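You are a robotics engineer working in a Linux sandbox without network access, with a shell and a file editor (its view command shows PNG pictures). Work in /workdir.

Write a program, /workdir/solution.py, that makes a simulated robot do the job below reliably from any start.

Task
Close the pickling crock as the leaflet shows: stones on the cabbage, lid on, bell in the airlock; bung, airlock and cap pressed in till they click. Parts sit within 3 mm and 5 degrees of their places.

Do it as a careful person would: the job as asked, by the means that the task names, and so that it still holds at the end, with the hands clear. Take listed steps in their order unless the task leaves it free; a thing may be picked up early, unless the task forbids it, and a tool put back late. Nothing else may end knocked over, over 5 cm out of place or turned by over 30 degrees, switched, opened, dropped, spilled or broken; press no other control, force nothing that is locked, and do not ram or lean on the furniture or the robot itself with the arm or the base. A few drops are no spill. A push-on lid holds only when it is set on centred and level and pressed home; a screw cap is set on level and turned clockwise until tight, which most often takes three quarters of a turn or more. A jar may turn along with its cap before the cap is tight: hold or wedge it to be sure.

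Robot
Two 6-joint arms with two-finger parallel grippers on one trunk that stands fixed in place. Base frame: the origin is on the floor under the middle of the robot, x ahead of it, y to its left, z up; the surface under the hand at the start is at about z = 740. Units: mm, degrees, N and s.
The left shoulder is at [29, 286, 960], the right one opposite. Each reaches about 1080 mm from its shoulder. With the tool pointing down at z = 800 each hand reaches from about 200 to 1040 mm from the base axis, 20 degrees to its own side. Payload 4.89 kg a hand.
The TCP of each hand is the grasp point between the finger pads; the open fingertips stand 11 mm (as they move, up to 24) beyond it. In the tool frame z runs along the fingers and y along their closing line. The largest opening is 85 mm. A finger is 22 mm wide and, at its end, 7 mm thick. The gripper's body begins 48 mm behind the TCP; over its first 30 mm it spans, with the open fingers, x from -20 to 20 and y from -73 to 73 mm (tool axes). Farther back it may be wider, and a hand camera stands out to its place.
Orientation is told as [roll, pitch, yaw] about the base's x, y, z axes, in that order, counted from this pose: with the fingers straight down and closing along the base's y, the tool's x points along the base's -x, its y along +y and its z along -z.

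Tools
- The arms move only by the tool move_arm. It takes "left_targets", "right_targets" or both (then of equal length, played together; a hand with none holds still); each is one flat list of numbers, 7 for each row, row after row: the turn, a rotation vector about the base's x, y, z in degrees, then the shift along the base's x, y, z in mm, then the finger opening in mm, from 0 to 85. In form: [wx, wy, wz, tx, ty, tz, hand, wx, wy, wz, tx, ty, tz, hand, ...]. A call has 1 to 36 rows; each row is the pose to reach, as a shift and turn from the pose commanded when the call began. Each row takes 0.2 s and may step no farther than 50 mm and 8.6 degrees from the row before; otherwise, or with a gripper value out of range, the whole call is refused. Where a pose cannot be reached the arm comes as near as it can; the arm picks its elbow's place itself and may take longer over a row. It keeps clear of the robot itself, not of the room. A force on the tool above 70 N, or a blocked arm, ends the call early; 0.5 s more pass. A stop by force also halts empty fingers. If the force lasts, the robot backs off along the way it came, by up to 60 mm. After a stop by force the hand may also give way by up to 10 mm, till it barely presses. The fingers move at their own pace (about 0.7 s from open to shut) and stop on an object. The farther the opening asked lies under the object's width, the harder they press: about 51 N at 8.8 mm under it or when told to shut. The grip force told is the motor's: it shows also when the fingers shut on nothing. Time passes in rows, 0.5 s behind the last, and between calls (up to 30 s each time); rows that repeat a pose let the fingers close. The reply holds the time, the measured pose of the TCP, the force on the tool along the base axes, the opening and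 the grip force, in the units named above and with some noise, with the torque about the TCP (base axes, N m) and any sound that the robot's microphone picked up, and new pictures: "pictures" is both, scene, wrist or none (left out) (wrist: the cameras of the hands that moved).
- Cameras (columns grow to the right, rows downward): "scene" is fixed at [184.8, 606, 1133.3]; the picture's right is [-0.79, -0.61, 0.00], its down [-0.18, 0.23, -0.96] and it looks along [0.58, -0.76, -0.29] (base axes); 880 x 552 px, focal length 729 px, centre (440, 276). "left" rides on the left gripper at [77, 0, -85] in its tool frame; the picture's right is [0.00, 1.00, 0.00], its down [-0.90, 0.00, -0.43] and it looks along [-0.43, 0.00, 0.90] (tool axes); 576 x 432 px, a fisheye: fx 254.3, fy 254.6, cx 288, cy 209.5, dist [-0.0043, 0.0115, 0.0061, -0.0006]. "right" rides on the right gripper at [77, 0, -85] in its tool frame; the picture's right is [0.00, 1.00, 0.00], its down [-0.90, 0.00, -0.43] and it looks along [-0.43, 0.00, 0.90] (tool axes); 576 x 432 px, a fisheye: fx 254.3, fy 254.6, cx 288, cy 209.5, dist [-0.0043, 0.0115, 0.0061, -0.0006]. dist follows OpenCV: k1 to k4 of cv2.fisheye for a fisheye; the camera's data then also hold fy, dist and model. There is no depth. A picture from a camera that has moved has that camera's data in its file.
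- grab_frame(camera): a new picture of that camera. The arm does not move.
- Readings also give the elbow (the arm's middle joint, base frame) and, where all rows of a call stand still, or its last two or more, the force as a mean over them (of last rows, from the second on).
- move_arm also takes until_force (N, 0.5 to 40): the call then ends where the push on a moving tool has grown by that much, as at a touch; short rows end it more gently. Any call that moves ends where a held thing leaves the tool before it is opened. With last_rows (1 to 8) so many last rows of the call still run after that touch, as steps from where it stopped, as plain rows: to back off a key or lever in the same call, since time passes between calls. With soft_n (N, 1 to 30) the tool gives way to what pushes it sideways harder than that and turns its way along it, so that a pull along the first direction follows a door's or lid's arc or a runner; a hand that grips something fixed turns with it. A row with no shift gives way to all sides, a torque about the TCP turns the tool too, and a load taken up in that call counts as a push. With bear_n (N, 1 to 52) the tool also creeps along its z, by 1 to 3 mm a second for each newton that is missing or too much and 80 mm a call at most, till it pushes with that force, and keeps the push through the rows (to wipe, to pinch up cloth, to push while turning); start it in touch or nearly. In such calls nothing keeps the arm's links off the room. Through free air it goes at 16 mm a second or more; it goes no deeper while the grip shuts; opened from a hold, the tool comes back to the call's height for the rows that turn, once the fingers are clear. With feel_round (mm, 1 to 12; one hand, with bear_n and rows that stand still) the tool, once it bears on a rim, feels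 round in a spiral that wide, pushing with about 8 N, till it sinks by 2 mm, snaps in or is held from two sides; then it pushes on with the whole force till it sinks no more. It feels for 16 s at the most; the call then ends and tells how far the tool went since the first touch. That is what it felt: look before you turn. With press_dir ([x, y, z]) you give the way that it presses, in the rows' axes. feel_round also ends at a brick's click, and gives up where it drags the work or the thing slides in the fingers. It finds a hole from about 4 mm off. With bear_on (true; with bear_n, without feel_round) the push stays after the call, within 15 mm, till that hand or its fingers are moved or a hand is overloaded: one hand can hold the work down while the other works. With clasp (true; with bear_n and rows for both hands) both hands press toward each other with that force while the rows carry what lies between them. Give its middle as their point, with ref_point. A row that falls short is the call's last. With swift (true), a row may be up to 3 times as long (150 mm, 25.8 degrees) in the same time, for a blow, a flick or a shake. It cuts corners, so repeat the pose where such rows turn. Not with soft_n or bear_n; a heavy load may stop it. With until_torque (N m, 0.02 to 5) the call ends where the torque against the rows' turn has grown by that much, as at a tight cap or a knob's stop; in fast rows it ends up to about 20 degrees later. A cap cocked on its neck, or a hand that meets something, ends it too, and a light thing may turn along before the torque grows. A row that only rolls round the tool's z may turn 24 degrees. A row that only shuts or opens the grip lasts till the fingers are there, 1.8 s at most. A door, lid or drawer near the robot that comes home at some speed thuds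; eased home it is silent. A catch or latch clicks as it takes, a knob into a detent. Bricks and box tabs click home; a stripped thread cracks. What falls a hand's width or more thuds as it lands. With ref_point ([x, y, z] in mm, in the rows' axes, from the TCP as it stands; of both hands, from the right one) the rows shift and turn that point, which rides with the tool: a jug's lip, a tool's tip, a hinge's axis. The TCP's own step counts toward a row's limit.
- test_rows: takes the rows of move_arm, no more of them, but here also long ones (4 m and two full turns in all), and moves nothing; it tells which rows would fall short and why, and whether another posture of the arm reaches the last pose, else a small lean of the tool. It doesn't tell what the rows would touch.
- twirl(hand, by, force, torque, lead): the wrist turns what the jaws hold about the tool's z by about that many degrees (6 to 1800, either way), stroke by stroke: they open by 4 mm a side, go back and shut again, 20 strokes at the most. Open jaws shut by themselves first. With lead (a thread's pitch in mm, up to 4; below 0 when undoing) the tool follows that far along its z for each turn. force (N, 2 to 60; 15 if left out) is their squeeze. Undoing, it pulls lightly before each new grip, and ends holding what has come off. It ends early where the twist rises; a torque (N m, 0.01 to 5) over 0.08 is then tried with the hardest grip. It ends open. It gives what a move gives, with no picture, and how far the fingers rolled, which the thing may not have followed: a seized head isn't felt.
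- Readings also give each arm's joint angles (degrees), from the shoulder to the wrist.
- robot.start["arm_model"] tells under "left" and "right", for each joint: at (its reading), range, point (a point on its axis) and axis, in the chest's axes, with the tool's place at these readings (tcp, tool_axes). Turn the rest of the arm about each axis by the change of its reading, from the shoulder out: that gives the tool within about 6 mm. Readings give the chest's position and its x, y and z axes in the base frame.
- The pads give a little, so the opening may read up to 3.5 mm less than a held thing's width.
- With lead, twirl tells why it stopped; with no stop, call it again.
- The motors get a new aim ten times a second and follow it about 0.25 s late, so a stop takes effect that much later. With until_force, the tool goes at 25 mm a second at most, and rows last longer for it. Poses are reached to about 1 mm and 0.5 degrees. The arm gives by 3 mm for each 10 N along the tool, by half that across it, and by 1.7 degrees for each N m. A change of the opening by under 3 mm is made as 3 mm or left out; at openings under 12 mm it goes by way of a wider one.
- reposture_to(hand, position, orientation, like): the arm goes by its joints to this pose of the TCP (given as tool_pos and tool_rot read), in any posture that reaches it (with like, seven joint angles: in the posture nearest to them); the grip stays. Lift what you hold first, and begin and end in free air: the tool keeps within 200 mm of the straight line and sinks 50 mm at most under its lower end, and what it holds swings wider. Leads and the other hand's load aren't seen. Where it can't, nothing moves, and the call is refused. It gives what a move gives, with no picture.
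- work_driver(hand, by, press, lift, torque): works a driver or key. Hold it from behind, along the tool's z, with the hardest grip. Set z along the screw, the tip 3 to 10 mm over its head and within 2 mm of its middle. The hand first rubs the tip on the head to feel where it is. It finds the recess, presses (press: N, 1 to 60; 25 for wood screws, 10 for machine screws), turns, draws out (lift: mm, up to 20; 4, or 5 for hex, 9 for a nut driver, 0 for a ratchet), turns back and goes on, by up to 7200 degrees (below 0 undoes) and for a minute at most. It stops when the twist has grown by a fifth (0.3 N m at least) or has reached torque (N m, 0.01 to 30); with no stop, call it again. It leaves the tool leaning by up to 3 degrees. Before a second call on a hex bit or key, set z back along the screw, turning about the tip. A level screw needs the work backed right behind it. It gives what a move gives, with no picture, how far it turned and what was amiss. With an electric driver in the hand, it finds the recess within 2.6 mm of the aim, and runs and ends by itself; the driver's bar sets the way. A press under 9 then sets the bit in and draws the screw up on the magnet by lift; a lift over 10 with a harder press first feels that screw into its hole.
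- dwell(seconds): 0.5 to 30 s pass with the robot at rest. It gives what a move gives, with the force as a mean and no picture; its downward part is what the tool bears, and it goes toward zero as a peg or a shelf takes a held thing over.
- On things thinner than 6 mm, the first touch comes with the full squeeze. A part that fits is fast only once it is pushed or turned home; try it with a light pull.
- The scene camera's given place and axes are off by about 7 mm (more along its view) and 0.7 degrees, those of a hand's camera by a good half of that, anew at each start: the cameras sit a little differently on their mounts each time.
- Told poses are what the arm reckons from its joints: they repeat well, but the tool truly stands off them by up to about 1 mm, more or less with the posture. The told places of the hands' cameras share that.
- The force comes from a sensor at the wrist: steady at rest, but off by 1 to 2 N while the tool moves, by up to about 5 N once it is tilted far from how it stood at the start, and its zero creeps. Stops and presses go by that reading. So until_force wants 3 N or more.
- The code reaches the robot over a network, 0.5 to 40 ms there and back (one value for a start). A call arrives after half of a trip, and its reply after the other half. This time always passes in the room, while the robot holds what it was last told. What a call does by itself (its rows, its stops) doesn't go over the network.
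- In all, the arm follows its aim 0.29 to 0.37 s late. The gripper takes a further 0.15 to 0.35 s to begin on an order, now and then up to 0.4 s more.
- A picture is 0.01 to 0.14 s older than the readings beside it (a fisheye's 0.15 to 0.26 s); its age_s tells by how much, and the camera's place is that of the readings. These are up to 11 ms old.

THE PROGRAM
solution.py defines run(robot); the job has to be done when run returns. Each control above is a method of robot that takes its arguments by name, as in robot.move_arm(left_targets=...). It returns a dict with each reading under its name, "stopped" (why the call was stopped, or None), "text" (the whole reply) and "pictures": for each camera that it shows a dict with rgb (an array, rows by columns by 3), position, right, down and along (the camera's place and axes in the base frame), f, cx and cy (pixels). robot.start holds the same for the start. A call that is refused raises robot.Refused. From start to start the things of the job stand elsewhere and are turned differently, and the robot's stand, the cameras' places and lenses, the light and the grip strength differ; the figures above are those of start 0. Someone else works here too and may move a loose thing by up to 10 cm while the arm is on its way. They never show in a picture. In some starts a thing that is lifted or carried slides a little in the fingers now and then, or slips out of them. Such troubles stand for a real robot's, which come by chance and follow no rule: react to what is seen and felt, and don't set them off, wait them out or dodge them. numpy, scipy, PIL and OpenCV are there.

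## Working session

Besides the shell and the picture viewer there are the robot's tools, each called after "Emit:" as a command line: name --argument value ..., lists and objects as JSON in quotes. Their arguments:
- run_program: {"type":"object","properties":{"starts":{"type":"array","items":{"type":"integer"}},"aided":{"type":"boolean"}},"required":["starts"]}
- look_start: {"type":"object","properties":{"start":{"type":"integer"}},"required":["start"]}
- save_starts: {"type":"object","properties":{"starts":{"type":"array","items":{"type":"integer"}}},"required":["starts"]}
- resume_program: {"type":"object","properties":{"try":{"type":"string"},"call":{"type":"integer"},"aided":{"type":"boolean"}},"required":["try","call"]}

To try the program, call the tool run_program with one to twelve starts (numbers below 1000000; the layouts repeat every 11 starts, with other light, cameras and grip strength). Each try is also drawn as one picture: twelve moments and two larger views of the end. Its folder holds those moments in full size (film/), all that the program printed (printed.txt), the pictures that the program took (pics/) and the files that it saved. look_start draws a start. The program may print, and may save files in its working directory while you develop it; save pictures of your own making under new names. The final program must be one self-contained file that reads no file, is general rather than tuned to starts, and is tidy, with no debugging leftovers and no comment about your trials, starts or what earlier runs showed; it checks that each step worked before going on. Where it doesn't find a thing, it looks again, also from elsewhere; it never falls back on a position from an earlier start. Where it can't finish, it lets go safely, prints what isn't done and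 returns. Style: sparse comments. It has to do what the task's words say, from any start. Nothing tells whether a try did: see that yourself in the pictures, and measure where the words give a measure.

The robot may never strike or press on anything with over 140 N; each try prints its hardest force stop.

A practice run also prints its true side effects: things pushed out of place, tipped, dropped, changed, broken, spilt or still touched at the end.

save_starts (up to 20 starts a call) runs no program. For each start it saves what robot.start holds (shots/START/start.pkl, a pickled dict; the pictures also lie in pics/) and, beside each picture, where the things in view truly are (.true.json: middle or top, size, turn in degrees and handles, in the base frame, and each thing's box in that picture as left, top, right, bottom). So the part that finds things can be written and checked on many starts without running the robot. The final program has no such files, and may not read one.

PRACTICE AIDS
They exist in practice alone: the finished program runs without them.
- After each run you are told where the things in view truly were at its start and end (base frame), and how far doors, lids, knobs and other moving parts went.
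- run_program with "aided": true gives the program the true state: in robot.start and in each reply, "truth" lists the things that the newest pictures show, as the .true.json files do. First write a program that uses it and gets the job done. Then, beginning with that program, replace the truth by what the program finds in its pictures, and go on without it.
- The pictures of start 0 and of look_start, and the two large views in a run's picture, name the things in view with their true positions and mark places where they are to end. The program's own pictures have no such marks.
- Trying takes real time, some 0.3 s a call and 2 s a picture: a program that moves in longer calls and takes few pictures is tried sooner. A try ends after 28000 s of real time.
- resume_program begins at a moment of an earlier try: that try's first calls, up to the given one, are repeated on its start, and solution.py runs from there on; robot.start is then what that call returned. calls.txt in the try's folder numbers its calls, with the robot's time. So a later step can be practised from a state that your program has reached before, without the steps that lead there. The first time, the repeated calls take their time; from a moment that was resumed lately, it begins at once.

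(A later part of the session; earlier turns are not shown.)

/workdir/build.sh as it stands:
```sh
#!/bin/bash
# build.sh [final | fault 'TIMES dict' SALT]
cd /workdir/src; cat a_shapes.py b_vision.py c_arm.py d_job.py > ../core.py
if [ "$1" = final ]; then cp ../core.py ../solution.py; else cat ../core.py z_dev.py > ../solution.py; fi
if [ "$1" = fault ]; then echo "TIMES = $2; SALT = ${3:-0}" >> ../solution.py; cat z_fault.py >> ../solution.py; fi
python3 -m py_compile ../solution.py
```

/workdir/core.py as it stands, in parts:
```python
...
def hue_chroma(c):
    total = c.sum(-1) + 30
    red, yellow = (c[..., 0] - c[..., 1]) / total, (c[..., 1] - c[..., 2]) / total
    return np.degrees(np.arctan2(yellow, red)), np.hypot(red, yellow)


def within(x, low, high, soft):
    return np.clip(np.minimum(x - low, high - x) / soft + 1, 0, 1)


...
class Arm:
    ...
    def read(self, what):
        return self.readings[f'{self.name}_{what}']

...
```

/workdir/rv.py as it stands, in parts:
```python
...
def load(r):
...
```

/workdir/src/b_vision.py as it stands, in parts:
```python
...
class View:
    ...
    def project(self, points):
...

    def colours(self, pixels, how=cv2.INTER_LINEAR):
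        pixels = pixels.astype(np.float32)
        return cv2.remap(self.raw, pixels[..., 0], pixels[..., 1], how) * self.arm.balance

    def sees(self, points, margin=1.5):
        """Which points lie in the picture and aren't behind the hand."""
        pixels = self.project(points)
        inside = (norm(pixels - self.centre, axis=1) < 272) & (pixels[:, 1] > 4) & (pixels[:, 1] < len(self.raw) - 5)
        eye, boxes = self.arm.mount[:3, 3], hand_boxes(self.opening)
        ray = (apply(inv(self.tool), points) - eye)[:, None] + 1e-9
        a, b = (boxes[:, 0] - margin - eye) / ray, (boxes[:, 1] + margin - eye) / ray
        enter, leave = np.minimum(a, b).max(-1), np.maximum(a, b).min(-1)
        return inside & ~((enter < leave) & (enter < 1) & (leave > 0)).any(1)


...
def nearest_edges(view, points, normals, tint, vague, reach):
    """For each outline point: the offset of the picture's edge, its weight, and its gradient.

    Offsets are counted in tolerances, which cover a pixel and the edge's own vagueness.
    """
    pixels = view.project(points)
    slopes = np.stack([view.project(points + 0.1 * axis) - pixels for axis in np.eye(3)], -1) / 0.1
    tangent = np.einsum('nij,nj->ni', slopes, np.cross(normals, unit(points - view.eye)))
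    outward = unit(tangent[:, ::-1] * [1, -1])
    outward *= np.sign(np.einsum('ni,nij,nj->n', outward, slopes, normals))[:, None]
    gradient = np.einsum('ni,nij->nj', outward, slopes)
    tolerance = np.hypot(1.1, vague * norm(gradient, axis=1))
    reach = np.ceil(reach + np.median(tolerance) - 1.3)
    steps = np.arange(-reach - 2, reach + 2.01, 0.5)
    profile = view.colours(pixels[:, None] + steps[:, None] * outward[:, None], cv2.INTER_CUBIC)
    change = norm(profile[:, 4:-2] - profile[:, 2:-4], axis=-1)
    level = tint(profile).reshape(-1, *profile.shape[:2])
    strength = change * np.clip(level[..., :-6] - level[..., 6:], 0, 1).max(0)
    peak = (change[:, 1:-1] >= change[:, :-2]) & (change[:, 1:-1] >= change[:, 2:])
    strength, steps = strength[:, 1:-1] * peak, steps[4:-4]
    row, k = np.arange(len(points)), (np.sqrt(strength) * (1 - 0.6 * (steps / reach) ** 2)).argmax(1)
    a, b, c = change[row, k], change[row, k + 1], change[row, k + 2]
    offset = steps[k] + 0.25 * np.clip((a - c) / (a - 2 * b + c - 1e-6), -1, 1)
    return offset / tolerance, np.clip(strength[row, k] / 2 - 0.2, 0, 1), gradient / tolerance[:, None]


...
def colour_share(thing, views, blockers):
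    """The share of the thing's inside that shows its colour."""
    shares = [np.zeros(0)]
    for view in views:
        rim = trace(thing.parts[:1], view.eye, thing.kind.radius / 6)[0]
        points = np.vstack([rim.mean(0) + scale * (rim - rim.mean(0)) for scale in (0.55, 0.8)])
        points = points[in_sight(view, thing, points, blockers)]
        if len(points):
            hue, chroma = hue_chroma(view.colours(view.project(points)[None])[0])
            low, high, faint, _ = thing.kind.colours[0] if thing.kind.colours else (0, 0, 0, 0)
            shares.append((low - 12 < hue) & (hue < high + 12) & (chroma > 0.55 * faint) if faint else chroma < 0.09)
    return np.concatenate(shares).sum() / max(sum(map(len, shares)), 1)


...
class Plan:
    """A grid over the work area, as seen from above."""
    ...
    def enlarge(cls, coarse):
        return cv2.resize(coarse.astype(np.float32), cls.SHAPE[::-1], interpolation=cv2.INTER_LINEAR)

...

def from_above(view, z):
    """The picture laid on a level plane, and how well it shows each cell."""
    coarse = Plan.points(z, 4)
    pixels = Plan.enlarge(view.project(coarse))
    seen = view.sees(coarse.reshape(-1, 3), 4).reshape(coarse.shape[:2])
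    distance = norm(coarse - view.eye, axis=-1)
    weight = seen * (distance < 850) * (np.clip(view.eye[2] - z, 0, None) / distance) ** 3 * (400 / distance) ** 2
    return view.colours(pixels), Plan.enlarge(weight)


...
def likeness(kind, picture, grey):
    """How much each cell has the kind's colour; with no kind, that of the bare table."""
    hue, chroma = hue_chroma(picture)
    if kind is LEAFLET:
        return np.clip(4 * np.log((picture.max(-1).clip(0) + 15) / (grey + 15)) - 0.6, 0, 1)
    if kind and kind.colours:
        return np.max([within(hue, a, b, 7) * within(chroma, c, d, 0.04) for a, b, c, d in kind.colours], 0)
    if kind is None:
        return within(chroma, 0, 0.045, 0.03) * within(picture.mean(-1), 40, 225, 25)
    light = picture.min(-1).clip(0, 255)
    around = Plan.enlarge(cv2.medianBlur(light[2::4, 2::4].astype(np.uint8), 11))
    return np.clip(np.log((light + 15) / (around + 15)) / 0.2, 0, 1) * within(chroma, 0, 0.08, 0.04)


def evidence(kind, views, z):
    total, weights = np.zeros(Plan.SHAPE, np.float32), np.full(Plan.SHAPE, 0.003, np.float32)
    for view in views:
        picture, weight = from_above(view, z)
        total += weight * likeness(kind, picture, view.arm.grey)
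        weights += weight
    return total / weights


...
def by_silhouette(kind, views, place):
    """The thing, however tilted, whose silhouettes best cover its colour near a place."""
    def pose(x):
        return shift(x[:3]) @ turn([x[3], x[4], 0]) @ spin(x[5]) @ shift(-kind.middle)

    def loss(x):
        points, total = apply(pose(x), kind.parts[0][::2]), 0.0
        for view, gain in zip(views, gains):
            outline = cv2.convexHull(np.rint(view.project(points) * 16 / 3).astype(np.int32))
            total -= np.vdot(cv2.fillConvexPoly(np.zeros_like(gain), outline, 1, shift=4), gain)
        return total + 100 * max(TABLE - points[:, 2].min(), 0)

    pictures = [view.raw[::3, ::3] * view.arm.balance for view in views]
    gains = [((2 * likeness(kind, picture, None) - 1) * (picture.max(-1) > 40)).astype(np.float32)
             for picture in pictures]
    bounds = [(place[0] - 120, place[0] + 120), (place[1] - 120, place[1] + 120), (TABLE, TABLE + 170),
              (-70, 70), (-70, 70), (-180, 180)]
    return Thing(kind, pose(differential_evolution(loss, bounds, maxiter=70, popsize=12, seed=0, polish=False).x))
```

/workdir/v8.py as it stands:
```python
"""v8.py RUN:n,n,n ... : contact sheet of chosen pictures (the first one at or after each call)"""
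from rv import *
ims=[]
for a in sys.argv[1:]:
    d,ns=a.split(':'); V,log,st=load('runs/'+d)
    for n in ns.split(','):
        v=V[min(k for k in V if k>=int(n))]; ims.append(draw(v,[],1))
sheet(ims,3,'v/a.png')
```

View /workdir/v/a.png

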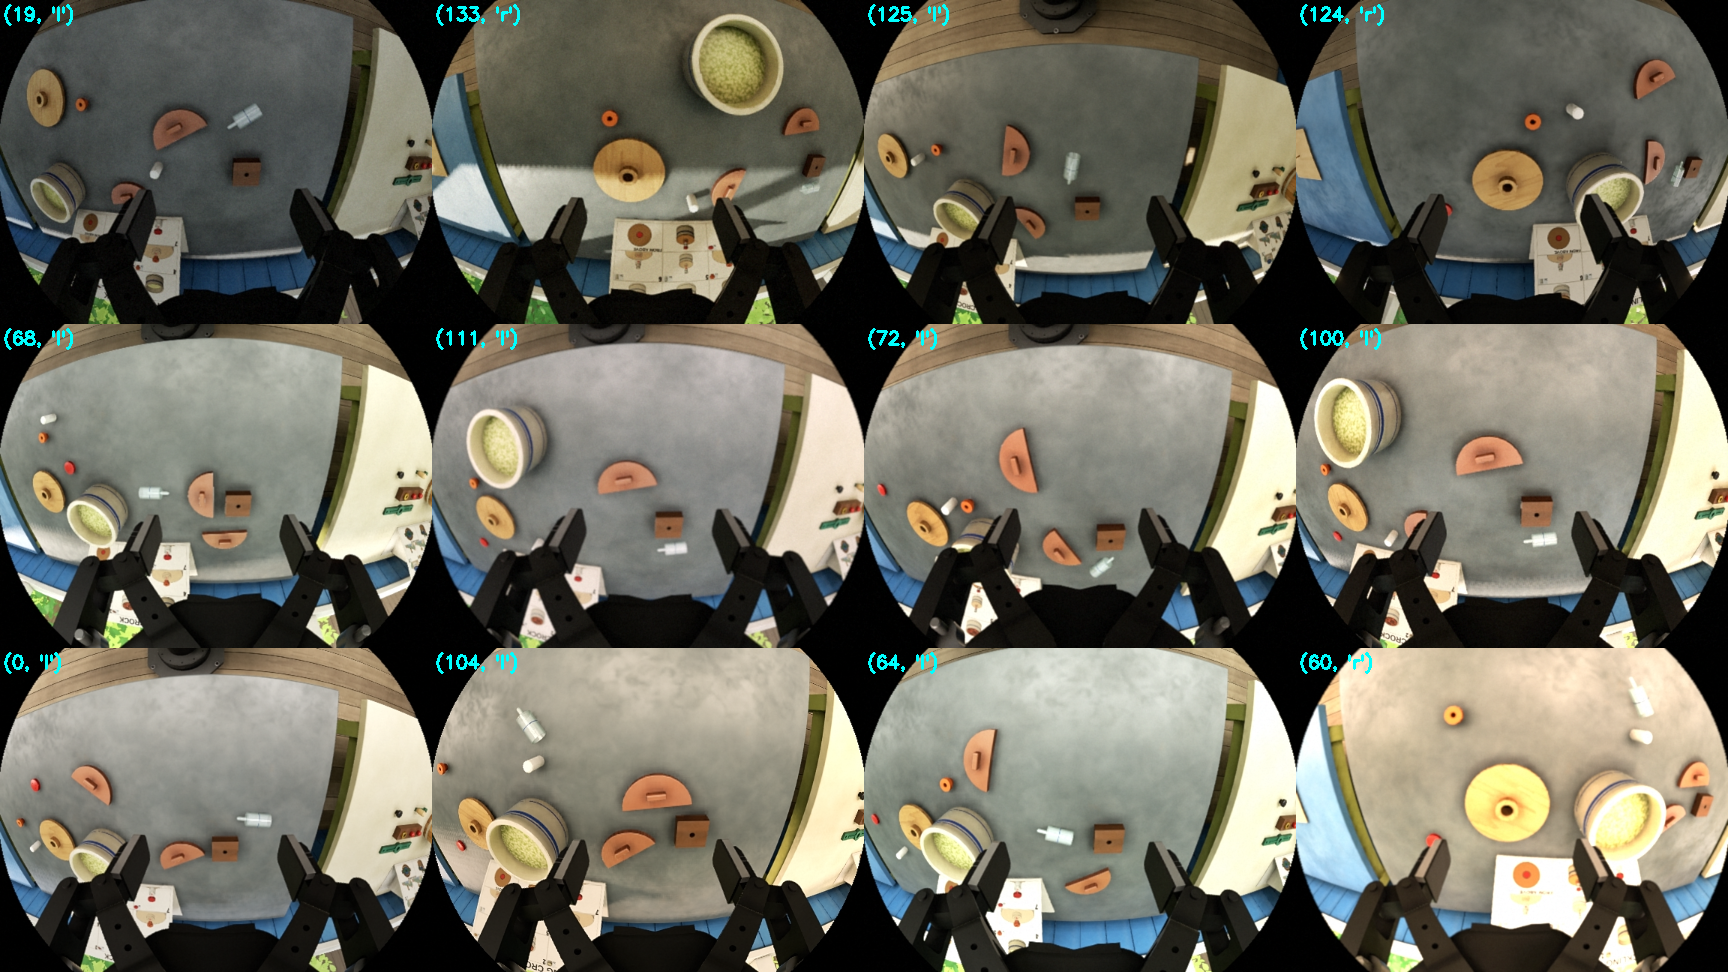

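```bash
cd /workdir; cat t_survey.py; python3 - <<'E'
p='src/b_vision.py'; s=open(p).read()
old=s[s.index('    def colours(self'):s.index('    def sees(self')]
new='''    def colours(self, pixels, kind=None, how=cv2.INTER_LINEAR):
        """Balanced colours; a channel that is burnt out is made up as for a white thing, or for the kind's hue."""
        pixels = pixels.astype(np.float32)
        raw = cv2.remap(self.raw, pixels[..., 0], pixels[..., 1], how)
        seen = raw * self.arm.balance
        likely = np.repeat(seen.max(-1, keepdims=True), 3, -1)
        if kind and kind.colours:
            hue = np.radians(max(np.mean(kind.colours[0][:2]), 15))
            likely[..., 0] = np.maximum(likely[..., 0], seen[..., 1] + (seen[..., 1] - seen[..., 2]) / np.tan(hue))
        return np.where(raw > 248, likely, seen)

'''
s=s.replace(old,new)
s=s.replace("outward[:, None], cv2.INTER_CUBIC)","outward[:, None], how=cv2.INTER_CUBIC)")
s=s.replace("hue_chroma(view.colours(view.project(points)[None])[0])","hue_chroma(view.colours(view.project(points)[None], thing.kind)[0])")
s=s.replace("def from_above(view, z):","def from_above(view, z, kind=None):").replace("    return view.colours(pixels), Plan.enlarge(weight)","    return view.colours(pixels, kind), Plan.enlarge(weight)")
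s=s.replace("        picture, weight = from_above(view, z)\n","        picture, weight = from_above(view, z, kind)\n")
s=s.replace("within(picture.mean(-1), 40, 225, 25)","within(picture.mean(-1), 40, max(225, 1.4 * grey), 25)")
s=s.replace('''    light = picture.min(-1).clip(0, 255)
    around = Plan.enlarge(cv2.medianBlur(light[2::4, 2::4].astype(np.uint8), 11))
''','''    light = picture.min(-1).clip(0)
    around = 2 * Plan.enlarge(cv2.medianBlur((light[2::4, 2::4] / 2).astype(np.uint8), 11))
''')
s=s.replace('''    pictures = [view.raw[::3, ::3] * view.arm.balance for view in views]
''','''    rows, columns = np.mgrid[:views[0].raw.shape[0]:3, :views[0].raw.shape[1]:3]
    pictures = [view.colours(np.dstack([columns, rows]), kind) for view in views]
''')
open(p,'w').write(s)
E
./build.sh; time python3 t_survey.py '031_start60' | cut -c1-200
```

```text
from rv import *
import time, os
def survey(d,cal):
    V,log,st=load(d)
    class R: start=pickle.load(open('shots/0/start.pkl','rb'))
    job=Job(R); views=[V[k] for k in sorted(V)[:6]]
    if not cal:
        for v in views: v.arm.mount=CAMERA_MOUNT; v.arm.calibrated=False
    job.map_table(views)
    truth=[t for v in views for t in v.truth]
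    if not truth:
        from t_plan import truth as tr
        truth=tr(int(d.split('start')[1]))
    out=[]
    for th in job.things[:int(os.environ.get("NT",10 if cal else 6))]:
        job.identify(th,views)
        if th.pose is not None:
            T=[t for t in truth if N.get(t['name'])==th.kind.name]
            e=min(norm((th.middle-t['centre'])[:2]) for t in T) if T else -1
            out.append('%s %.1f q%.2f'%(th.kind.name,e,agreement(th,best_views(th,views,2),job.blockers(th)))+(' %s %.0f'%((th.middle-T[0]['centre']).round(),wrap(heading(th.pose[:3,0])-T[0]['yaw']-90)) if th.kind is LEAFLET and T else ''))
        else: out.append(th.kind.name.upper()+' MISS')
    print(d,cal,' | '.join(out))
if __name__=='__main__':
  for d in sorted(sum([glob.glob('runs/'+p) for p in sys.argv[1:]],[])):
    for cal in (0,1): survey(d,cal)
  0   0.0 identify leaflet [1026.4, -234.0, 872.0] t0.0 q0.62 
  0   0.0 identify crock [797.8, -175.0, 797.0] t0.0 q0.83 
  0   0.0 identify lid [794.4, -408.8, 759.0] t0.0 q0.81 
  0   0.0 identify stone [833.0, 38.3, 756.8] t0.0 q0.76 
  0   0.0 identify stone [694.5, 118.4, 756.7] t0.0 q0.69 
  0   0.0 identify holder [787.2, 199.2, 753.8] t0.0 q0.88 
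runs/031_start60 0 leaflet 21.7 q0.62 [-22.   2.  -1.] 0 | crock 4.9 q0.83 | lid 6.1 q0.81 | stone 3.8 q0.76 | stone 2.2 q0.69 | holder 2.9 q0.88
  0   0.0 identify leaflet [1022.7, -233.9, 872.0] t0.0 q0.63 
  0   0.0 identify crock [795.3, -173.8, 797.0] t0.0 q0.86 
  0   0.0 identify lid [789.9, -407.4, 759.0] t0.0 q0.82 
  0   0.0 identify stone [833.0, 42.9, 756.7] t0.0 q0.92 
  0   0.0 identify stone [696.2, 119.8, 756.7] t0.0 q0.86 
  0   0.0 identify holder [790.3, 201.0, 753.8] t0.0 q0.97 
  0   0.0 identify bung [603.7, -502.7, 752.5] t0.0 q0.62 
  0   0.0 identify airlock [541.9, -136.3, 758.1] t90.0 q0.62 (1.6s)
  0   0.0 identify bell [626.5, -128.7, 766.0] t0.0 q1.00 
  0   0.0 identify cap [892.4, -593.0, 746.0] t0.0 q0.99 
runs/031_start60 1 leaflet 25.4 q0.63 [-25.   2.  -1.] -0 | crock 2.2 q0.86 | lid 1.7 q0.82 | stone 1.3 q0.92 | stone 0.2 q0.86 | holder 1.0 q0.97 | bung 1.8 q0.62 | airlock 1.6 q0.62 | bell 0.9 q1.00
real	0m14.809s
user	0m14.937s
sys	0m0.262s
```

```bash
cd /workdir; grep -E "INJECTED|Trying|Stopped|examine|plan" runs/031_start57/log.txt | cut -c1-150 | head -24; python3 - <<'E'
import pickle
start, log = pickle.load(open('/workdir/runs/031_start57/rec.pkl','rb'))
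last=None
for n,(name,kw,r) in enumerate(log,1):
    for t in r.get('truth') or []:
        if t['name']=='airlock':
            c=[round(x/5)*5 for x in t['centre']]
            if c!=last: print(n,t['centre'],end='; '); last=c
E
echo; tail -12 runs/031_start62/log.txt | cut -c1-170; python3 v8.py 031_start62:44,46,48,50,52,54
```

```text
 30  50.5 plan stone pick [0.0, -16.0, -86.0] left final cost 1.9 open 36 place [825.0, -99.0, 854.0] [0.0, -16.0, -15.0] 
 38  72.2 INJECTED stone row 5 [897. 134. 818.]
Trying again: the left arm let the held thing go.
 50  96.5 examine at [897. 134.]: stone [907.1, 178.1, 756.8] t0.0 err [0.1, 0.1, -0.2] T0 dyaw 0.2 q0.99  (4.7s)
 50  96.5 plan stone pick [0.0, -16.0, -72.0] left final cost 1.4 open 36 place [825.0, -99.0, 854.0] [0.0, -16.0, -15.0] 
 62 124.5 plan stone pick [-0.0, -24.0, 0.0] left final cost 1.4 open 36 place [807.0, -162.0, 854.0] [-0.0, -24.0, -15.0] 
 69 136.8 INJECTED stone row 8 [794. -40. 889.]
Trying again: the left arm let the held thing go.
 80 156.8 examine at [794. -40.]: stone [756.4, 3.4, 756.7] t0.0 err [-1.6, 1.4, -0.3] T0 dyaw 0.4 q0.96  (4.3s)
 80 156.8 plan stone pick [-0.0, -8.0, -56.0] right final cost 11.2 open 60 place [810.0, -164.0, 851.0] [0.0, -8.0, -104.0] 
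 92 185.4 plan lid pick [-0.0, 0.0, -15.0] right final cost 0.0 open 68 place [817.0, -131.0, 890.0] [0.0, 0.0, 15.0] 
 94 190.3 plan lid pick [-0.0, 0.0, -15.0] right final cost 0.0 open 68 place [817.0, -130.0, 890.0] [0.0, 0.0, 15.0] 
Trying again: the lid is not where it was.
103 204.0 examine at [ 767. -401.]: lid [689.2, -453.3, 759.0] t0.0 err [-0.8, 0.7, 0.0] T0 q1.00  (1.7s)
109 216.5 examine at [ 689. -453.]: lid [689.1, -453.4, 759.0] t0.0 err [-0.9, 0.6, 0.0] T0 q0.96  (1.5s)
109 216.5 plan lid pick [0.0, -0.0, -15.0] right final cost 0.0 open 68 place [817.0, -130.0, 890.0] [0.0, 0.0, 15.0] 
111 220.7 plan lid pick [0.0, -0.0, -15.0] right final cost 0.0 open 68 place [817.0, -130.0, 890.0] [0.0, 0.0, 15.0] 
118 232.9 INJECTED lid row 2 [ 722. -369.  820.]
Trying again: the right arm let the held thing go.
126 245.6 examine at [ 722. -369.]: lid [700.8, -422.2, 759.0] t0.0 err [-0.2, 0.8, 0.0] T0 q0.95  (1.5s)
126 245.6 plan lid pick [-0.0, -0.0, -15.0] right final cost 0.0 open 68 place [817.0, -130.0, 890.0] [0.0, 0.0, 15.0] 
128 249.8 plan lid pick [-0.0, -0.0, -15.0] right final cost 0.0 open 68 place [817.0, -130.0, 890.0] [0.0, 0.0, 15.0] 
140 268.4 plan bung pick [-0.0, 0.0, 0.0] right final cost 0.0 open 56 place [817.0, -131.0, 910.0] [0.0, 0.0, 15.0] 
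147 280.4 INJECTED bung row 7 [ 719. -206.  894.]
1 [754.0, 63.0, 758.0]; 68 [702.0, 203.0, 758.0]; 69 [687.0, 489.0, 758.0]; 70 [703.0, 686.0, 116.0]; 71 [764.0, 641.0, 18.0]; 
 31  53.2 plan stone pick [-0.0, -0.0, 76.0] right final cost 0.2 open 36 place [847.0, -129.0, 851.0] [0.0, 0.0, 15.0] 
 34  68.1 refresh True stone [704.6, 119.9, 756.8] t0.0 err [0.6, -1.1, -0.2] T0 dyaw 0.7 q[1.0] 
 36  70.3 refresh True stone [704.5, 120.0, 756.8] t0.0 err [0.5, -1.0, -0.2] T0 dyaw 0.5 q[0.9] 
 37  72.1 pick w14.1 f53 F[-0.3 -0.8  1. ] 
 39  76.8 INJECTED stone row 8 [817. -79. 889.]
Trying again: the right arm let the held thing go.
 43  81.6 refresh True crock [840.2, -98.1, 797.0] t0.0 err [0.2, -1.1, 0.0] T0 q[0.99] 
 49  90.4 examine at [817. -79.]: stone [763.6, -3.9, 759.8] t163.6 err [3.6, -2.9, -1.2] T142 dyaw -2.8 q0.86 ASKEW (7.1s)
 55 107.7 examine at [764.  -4.]: stone [767.2, -10.9, 774.0] t38.4 err [7.2, -9.9, 13.0] T142 dyaw -179.9 q0.94 ASKEW (7.8s)
 55 107.7 plan NO PLAN (1.9s)
Stopped: there is no way to take the stone as it lies.
Not done: stone, stone, lid, bung, airlock, bell, cap.
```

View /workdir/v/a.png

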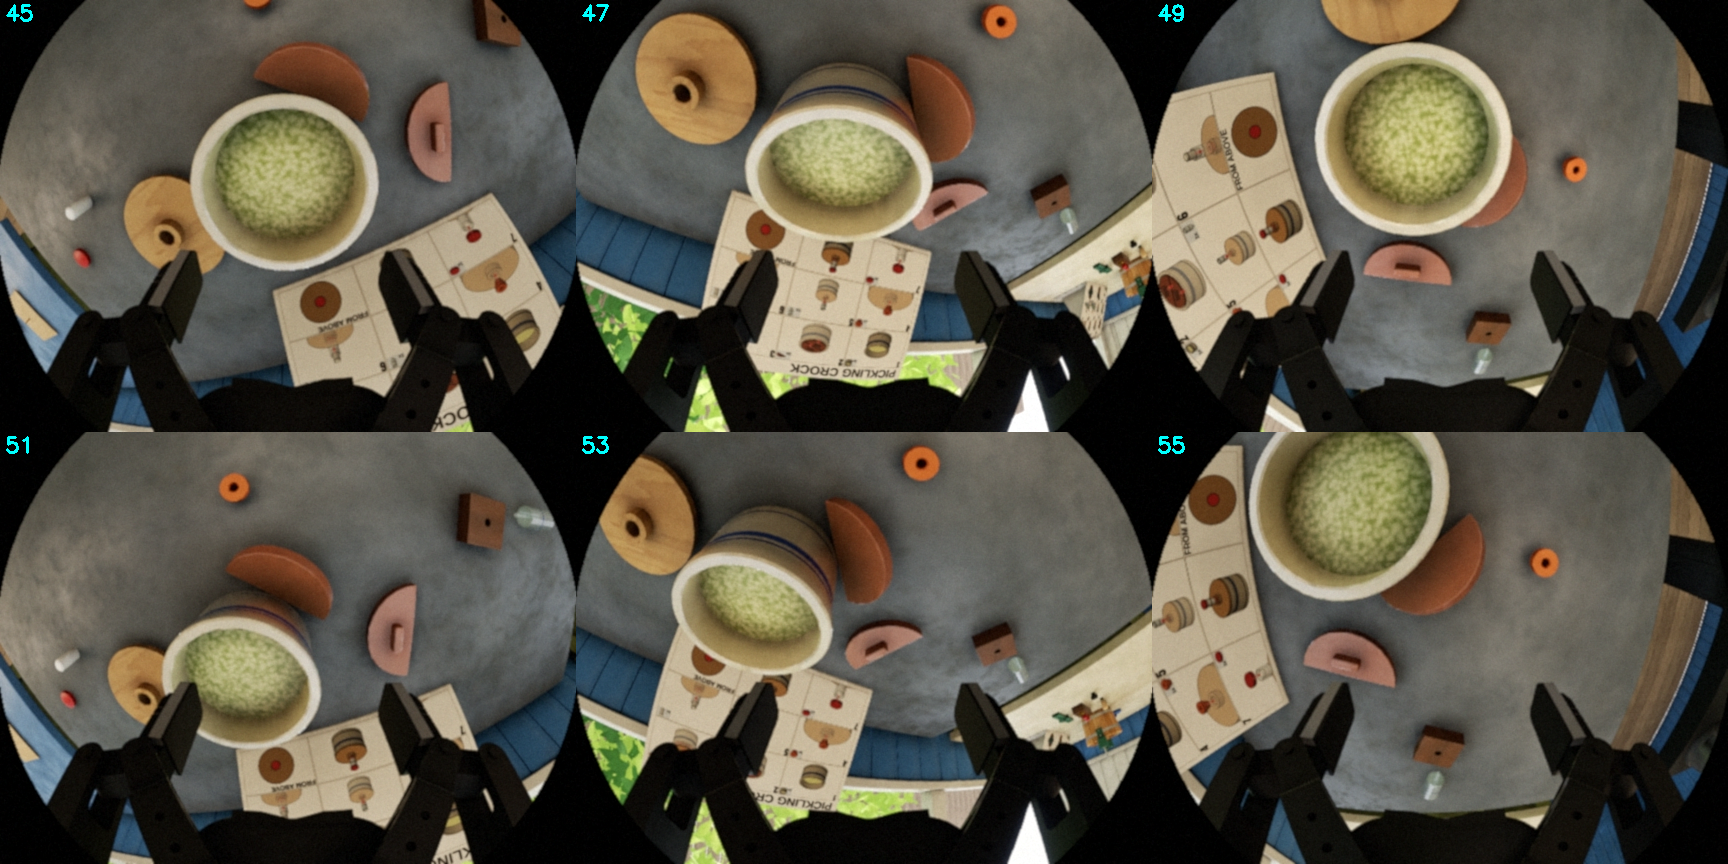

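```bash
cd /workdir; cat t_han.py; awk '$1>=255' runs/031_start58/log.txt | grep -E "INJECTED|Stopped|examine|plan|!!|tell_ends" | cut -c1-140 | head -40; awk '$1>=179 && $1<300' runs/031_start59/log.txt | grep -E "INJECTED|Stopped|examine|plan|!!|False|pick w" | cut -c1-140 | head -30
```

```text
from rv import *
for d in sorted(glob.glob('runs/017*')+glob.glob('runs/018*')):
    V,log,st=load(d); seen=set()
    for l in open(d+'/log.txt'):
        m=re.match(r' *(\d+) +[\d.]+ examine at \[ *(\S+) +(\S+)\]: stone \[(.*?)\].* T(\d+)',l)
        if m:
            place=np.array(eval(m[4])); key=tuple((place[:2]//15).tolist())
            if key in seen: continue
            seen.add(key)
            views=[V[i] for i in sorted(V) if i<=int(m[1])][-3:]; bl=[t for v in views for t in true_things(v,'crock')][:1]
            s=by_silhouette(STONE,views,place); f,q=fit(s,views,[15,15,15,12,12,15],10,blockers=bl)
            print(d[5:],m[1],'T'+m[5],'t%.0f q%.2f'%(f.tilt,q),' '.join('%.2f:%.2f'%(f.pose[:3,2]@unit(v.eye-f.middle),agreement(Thing(HANDLE,f.pose),[v],bl)) for v in views))
264 551.2 examine at [ 755. -201.]: bell [763.6, -204.2, 752.1] t90.0 err [-0.4, -1.2, 0.1] T89 q1.00  (5.7s)
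266 560.8 tell_ends bell [763.7, -203.8, 752.1] t90.0 err [-0.3, -0.8, 0.1] T89 
266 560.8 plan NO PLAN (1.8s)
280 592.5 examine at [ 764. -204.]: bell [760.4, -178.5, 752.1] t90.0 err [-0.6, -0.5, 0.1] T89 q1.00  (5.4s)
282 602.4 tell_ends bell [761.0, -178.7, 752.1] t90.0 err [-0.0, -0.7, 0.1] T89 
282 602.4 plan NO PLAN 
296 634.7 examine at [ 761. -179.]: bell [744.8, -133.2, 752.1] t90.0 err [-0.2, -0.2, 0.1] T89 q1.00  (5.7s)
298 644.9 tell_ends bell [745.5, -132.9, 752.1] t90.0 err [0.5, 0.1, 0.1] T89 
298 644.9 plan NO PLAN 
314 687.4 examine at [ 745. -133.]: bell [720.4, -188.6, 752.1] t90.0 err [-0.6, -0.6, 0.1] T89 q1.00  (5.4s)
316 697.0 tell_ends bell [720.2, -188.0, 752.1] t90.0 err [-0.8, 0.0, 0.1] T89 
316 697.0 plan NO PLAN 
332 739.8 examine at [ 720. -188.]: bell [709.5, -223.9, 752.1] t90.0 err [-0.5, -0.9, 0.1] T89 q1.00  (5.5s)
334 748.7 tell_ends bell [709.4, -223.7, 752.1] t90.0 err [-0.6, -0.7, 0.1] T89 
334 748.7 plan NO PLAN 
348 783.2 examine at [ 709. -224.]: bell [700.7, -154.4, 752.1] t90.0 err [-0.3, -0.4, 0.1] T89 q0.98  (5.5s)
350 792.8 tell_ends bell [701.1, -154.2, 752.1] t90.0 err [0.1, -0.2, 0.1] T89 
350 792.8 plan NO PLAN 
366 835.1 examine at [ 701. -154.]: bell [673.6, -223.3, 752.1] t90.0 err [-0.4, -0.3, 0.1] T89 q1.00  (5.6s)
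368 845.0 tell_ends bell [674.3, -223.7, 752.1] t90.0 err [0.3, -0.7, 0.1] T89 
368 845.0 plan bell pick [-0.0, -30.0, 163.0] right RELAY cost 10.2 open 46 place [508.0, -118.0, 802.0] [0.0, 60.0, 30.0] 
391 890.4 examine at [ 494. -126.]: bell [495.4, -126.5, 752.1] t90.0 err [0.4, -0.5, 0.1] T89 q1.00  (5.7s)
393 899.5 tell_ends bell [494.9, -126.6, 752.1] t90.0 err [-0.1, -0.6, 0.1] T89 
393 899.5 plan bell pick [-0.0, -30.0, 30.0] left RELAY cost 6.6 open 46 place [538.0, 106.0, 802.0] [0.0, 60.0, -30.0] (1.5s)
407 927.7 plan bell pick [0.0, -16.0, 45.0] right final cost 0.6 open 46 place [877.0, -140.0, 985.0] [0.0, -16.0, 15.0] 
422 955.4 plan cap pick [0.0, -16.0, -15.0] right final cost 0.6 open 65 place [877.0, -140.0, 976.0] [0.0, -16.0, 15.0] 
429 969.1 INJECTED cap row 7 [ 923. -335.  820.]
439 985.1 examine at [ 923. -335.]: cap [934.2, -357.1, 746.0] t0.0 err [0.2, -0.1, 0.0] T0 q0.99  (3.6s)
441 991.6 tell_ends cap [933.8, -356.8, 746.0] t0.0 err [-0.2, 0.2, 0.0] T0 
441 991.6 plan cap pick [0.0, -8.0, -0.0] right final cost 0.2 open 65 place [880.0, -139.0, 976.0] [0.0, -8.0, 15.0] 
455 1013.4    !!  ['heard: snap']
179 360.6    !!  ['heard: thud']
180 362.9 INJECTED bung row 6 [ 803. -239.  915.]
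184 367.9 seen_in_seat False bung [802.8, -239.0, 914.6] t0.1 err [22.8, -120.0, 160.6] T66 q[0.23] 
190 377.2 examine at [ 803. -239.]: bung [780.1, -118.7, 753.8] t45.7 err [0.1, 0.3, -0.2] T66 q0.76 ASKEW (10.2s)
196 397.8 examine at [ 780. -119.]: bung [782.6, -120.6, 756.9] t90.0 err [2.6, -1.6, 2.9] T66 q0.67  (9.2s)
196 397.8 plan bung pick [0.0, 40.0, 140.0] right final cost 4.5 open 56 place [826.0, -227.0, 911.0] [-0.0, -50.0, -0.0] 
201 415.0 refresh False bung [782.2, -119.4, 756.9] t90.0 err [2.2, -0.4, 2.9] T66 q[0.4] 
210 431.4 examine at [ 782. -119.]: bung [782.6, -119.7, 756.9] t90.0 err [2.6, -0.7, 2.9] T66 q0.61  (10.0s)
210 431.4 plan bung pick [0.0, -38.0, -46.0] left RELAY cost 5.1 open 56 place [514.0, -12.0, 779.0] [0.0, 52.0, -30.0] (11.3s)
213 460.9 refresh False bung [782.6, -119.7, 756.9] t90.0 err [2.6, -0.7, 2.9] T66 q[0.44] 
223 479.3 examine at [ 783. -120.]: bung [782.8, -119.8, 756.9] t90.0 err [2.8, -0.8, 2.9] T66 q0.65  (9.2s)
223 479.3 plan bung pick [-0.0, -38.0, -43.0] left RELAY cost 5.0 open 56 place [514.0, -12.0, 779.0] [0.0, 52.0, -30.0] (9.4s)
226 506.2 refresh False bung [782.8, -119.8, 756.9] t90.0 err [2.8, -0.8, 2.9] T66 q[0.41] 
236 524.6 examine at [ 783. -120.]: bung [782.2, -119.8, 756.9] t90.0 err [2.2, -0.8, 2.9] T66 q0.63  (9.2s)
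236 524.6 plan bung pick [0.0, -38.0, -47.0] left RELAY cost 5.1 open 56 place [514.0, -12.0, 779.0] [-0.0, 52.0, -30.0] (10.0s)
244 559.1 pick w25.0 f58 F[-0.2 -0.2  0.7] 
253 578.7 seen_in_seat False bung [493.7, 3.3, 755.1] t0.1 err [-13.3, -10.7, 2.1] T180 q[0.23] 
260 592.9 examine at [494.   3.]: bung [505.5, 14.2, 752.5] t180.0 err [-1.5, 0.2, -0.5] T180 q0.99  (6.5s)
260 592.9 plan bung pick [0.0, 55.0, 30.0] right RELAY cost 6.5 open 56 place [483.0, -2.0, 770.0] [0.0, -35.0, 30.0] (14.4s)
266 625.7 pick w23.7 f58 F[1.4 0.8 2.9] 
273 637.7 plan bung pick [-0.0, 55.0, 23.0] right final cost 1.9 open 56 place [830.0, -227.0, 913.0] [0.0, -35.0, 0.0] 
278 646.6 refresh False bung [484.5, -2.7, 756.9] t90.0 err [-0.5, 0.3, 2.9] T66 q[0.34] 
287 661.2 examine at [485.  -3.]: bung [484.4, -3.4, 754.5] t65.0 err [-0.6, -0.4, 0.5] T66 q0.96  (6.3s)
287 661.2 plan bung pick [0.0, 30.0, 30.0] right final cost 1.7 open 56 place [831.0, -227.0, 913.0] [0.0, -35.0, -0.0] 
292 675.9 pick w23.7 f59 F[1.2 1.4 4. ] 
```

```bash
cd /workdir && ls && wc -l src/*.py && cat build.sh && ls runs | tail -30
```

```text
__pycache__
build.sh
cases.py
core.py
cs.py
e1.py
e2.py
ev.py
ev2.py
fit0.py
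fita.py
fitall.py
fitc.py
fits.py
geo.py
lg
m1.py
mkexp.py
mkres.py
pics
replay.py
runs
rv.py
s1.py
s2.py
s3.py
shots
solution.py
src
src_v1
st2.py
start0
state.py
t3.py
t4.py
t5.py
t6.py
t7.py
t8.py
t_37.py
t_47.py
t_exp.py
t_han.py
t_hol.py
t_leaf.py
t_lens.py
t_plan.py
t_sh2.py
t_shove.py
t_sil.py
t_survey.py
tv.py
v
v1.py
v10.py
v2.py
v3.py
v4.py
v5.py
v6.py
v7.py
v8.py
v9.py
vis0.py
  293 src/a_shapes.py
  409 src/b_vision.py
  196 src/c_arm.py
  739 src/d_job.py
   78 src/z_dev.py
   20 src/z_fault.py
 1735 total
#!/bin/bash
# build.sh [final | fault 'TIMES dict' SALT]
cd /workdir/src; cat a_shapes.py b_vision.py c_arm.py d_job.py > ../core.py
if [ "$1" = final ]; then cp ../core.py ../solution.py; else cat ../core.py z_dev.py > ../solution.py; fi
if [ "$1" = fault ]; then echo "TIMES = $2; SALT = ${3:-0}" >> ../solution.py; cat z_fault.py >> ../solution.py; fi
python3 -m py_compile ../solution.py
024_start38
024_start39
024_start40
024_start41
024_start42
025_start41
026_start38
027_start43
027_start44
027_start45
027_start46
027_start47
027_start48
027_start49
027_start50
027_start51
027_start52
027_start53
027_start54
028_start52
029_start52
030_start52
031_start55
031_start56
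031_start57
031_start58
031_start59
031_start60
031_start61
031_start62
```

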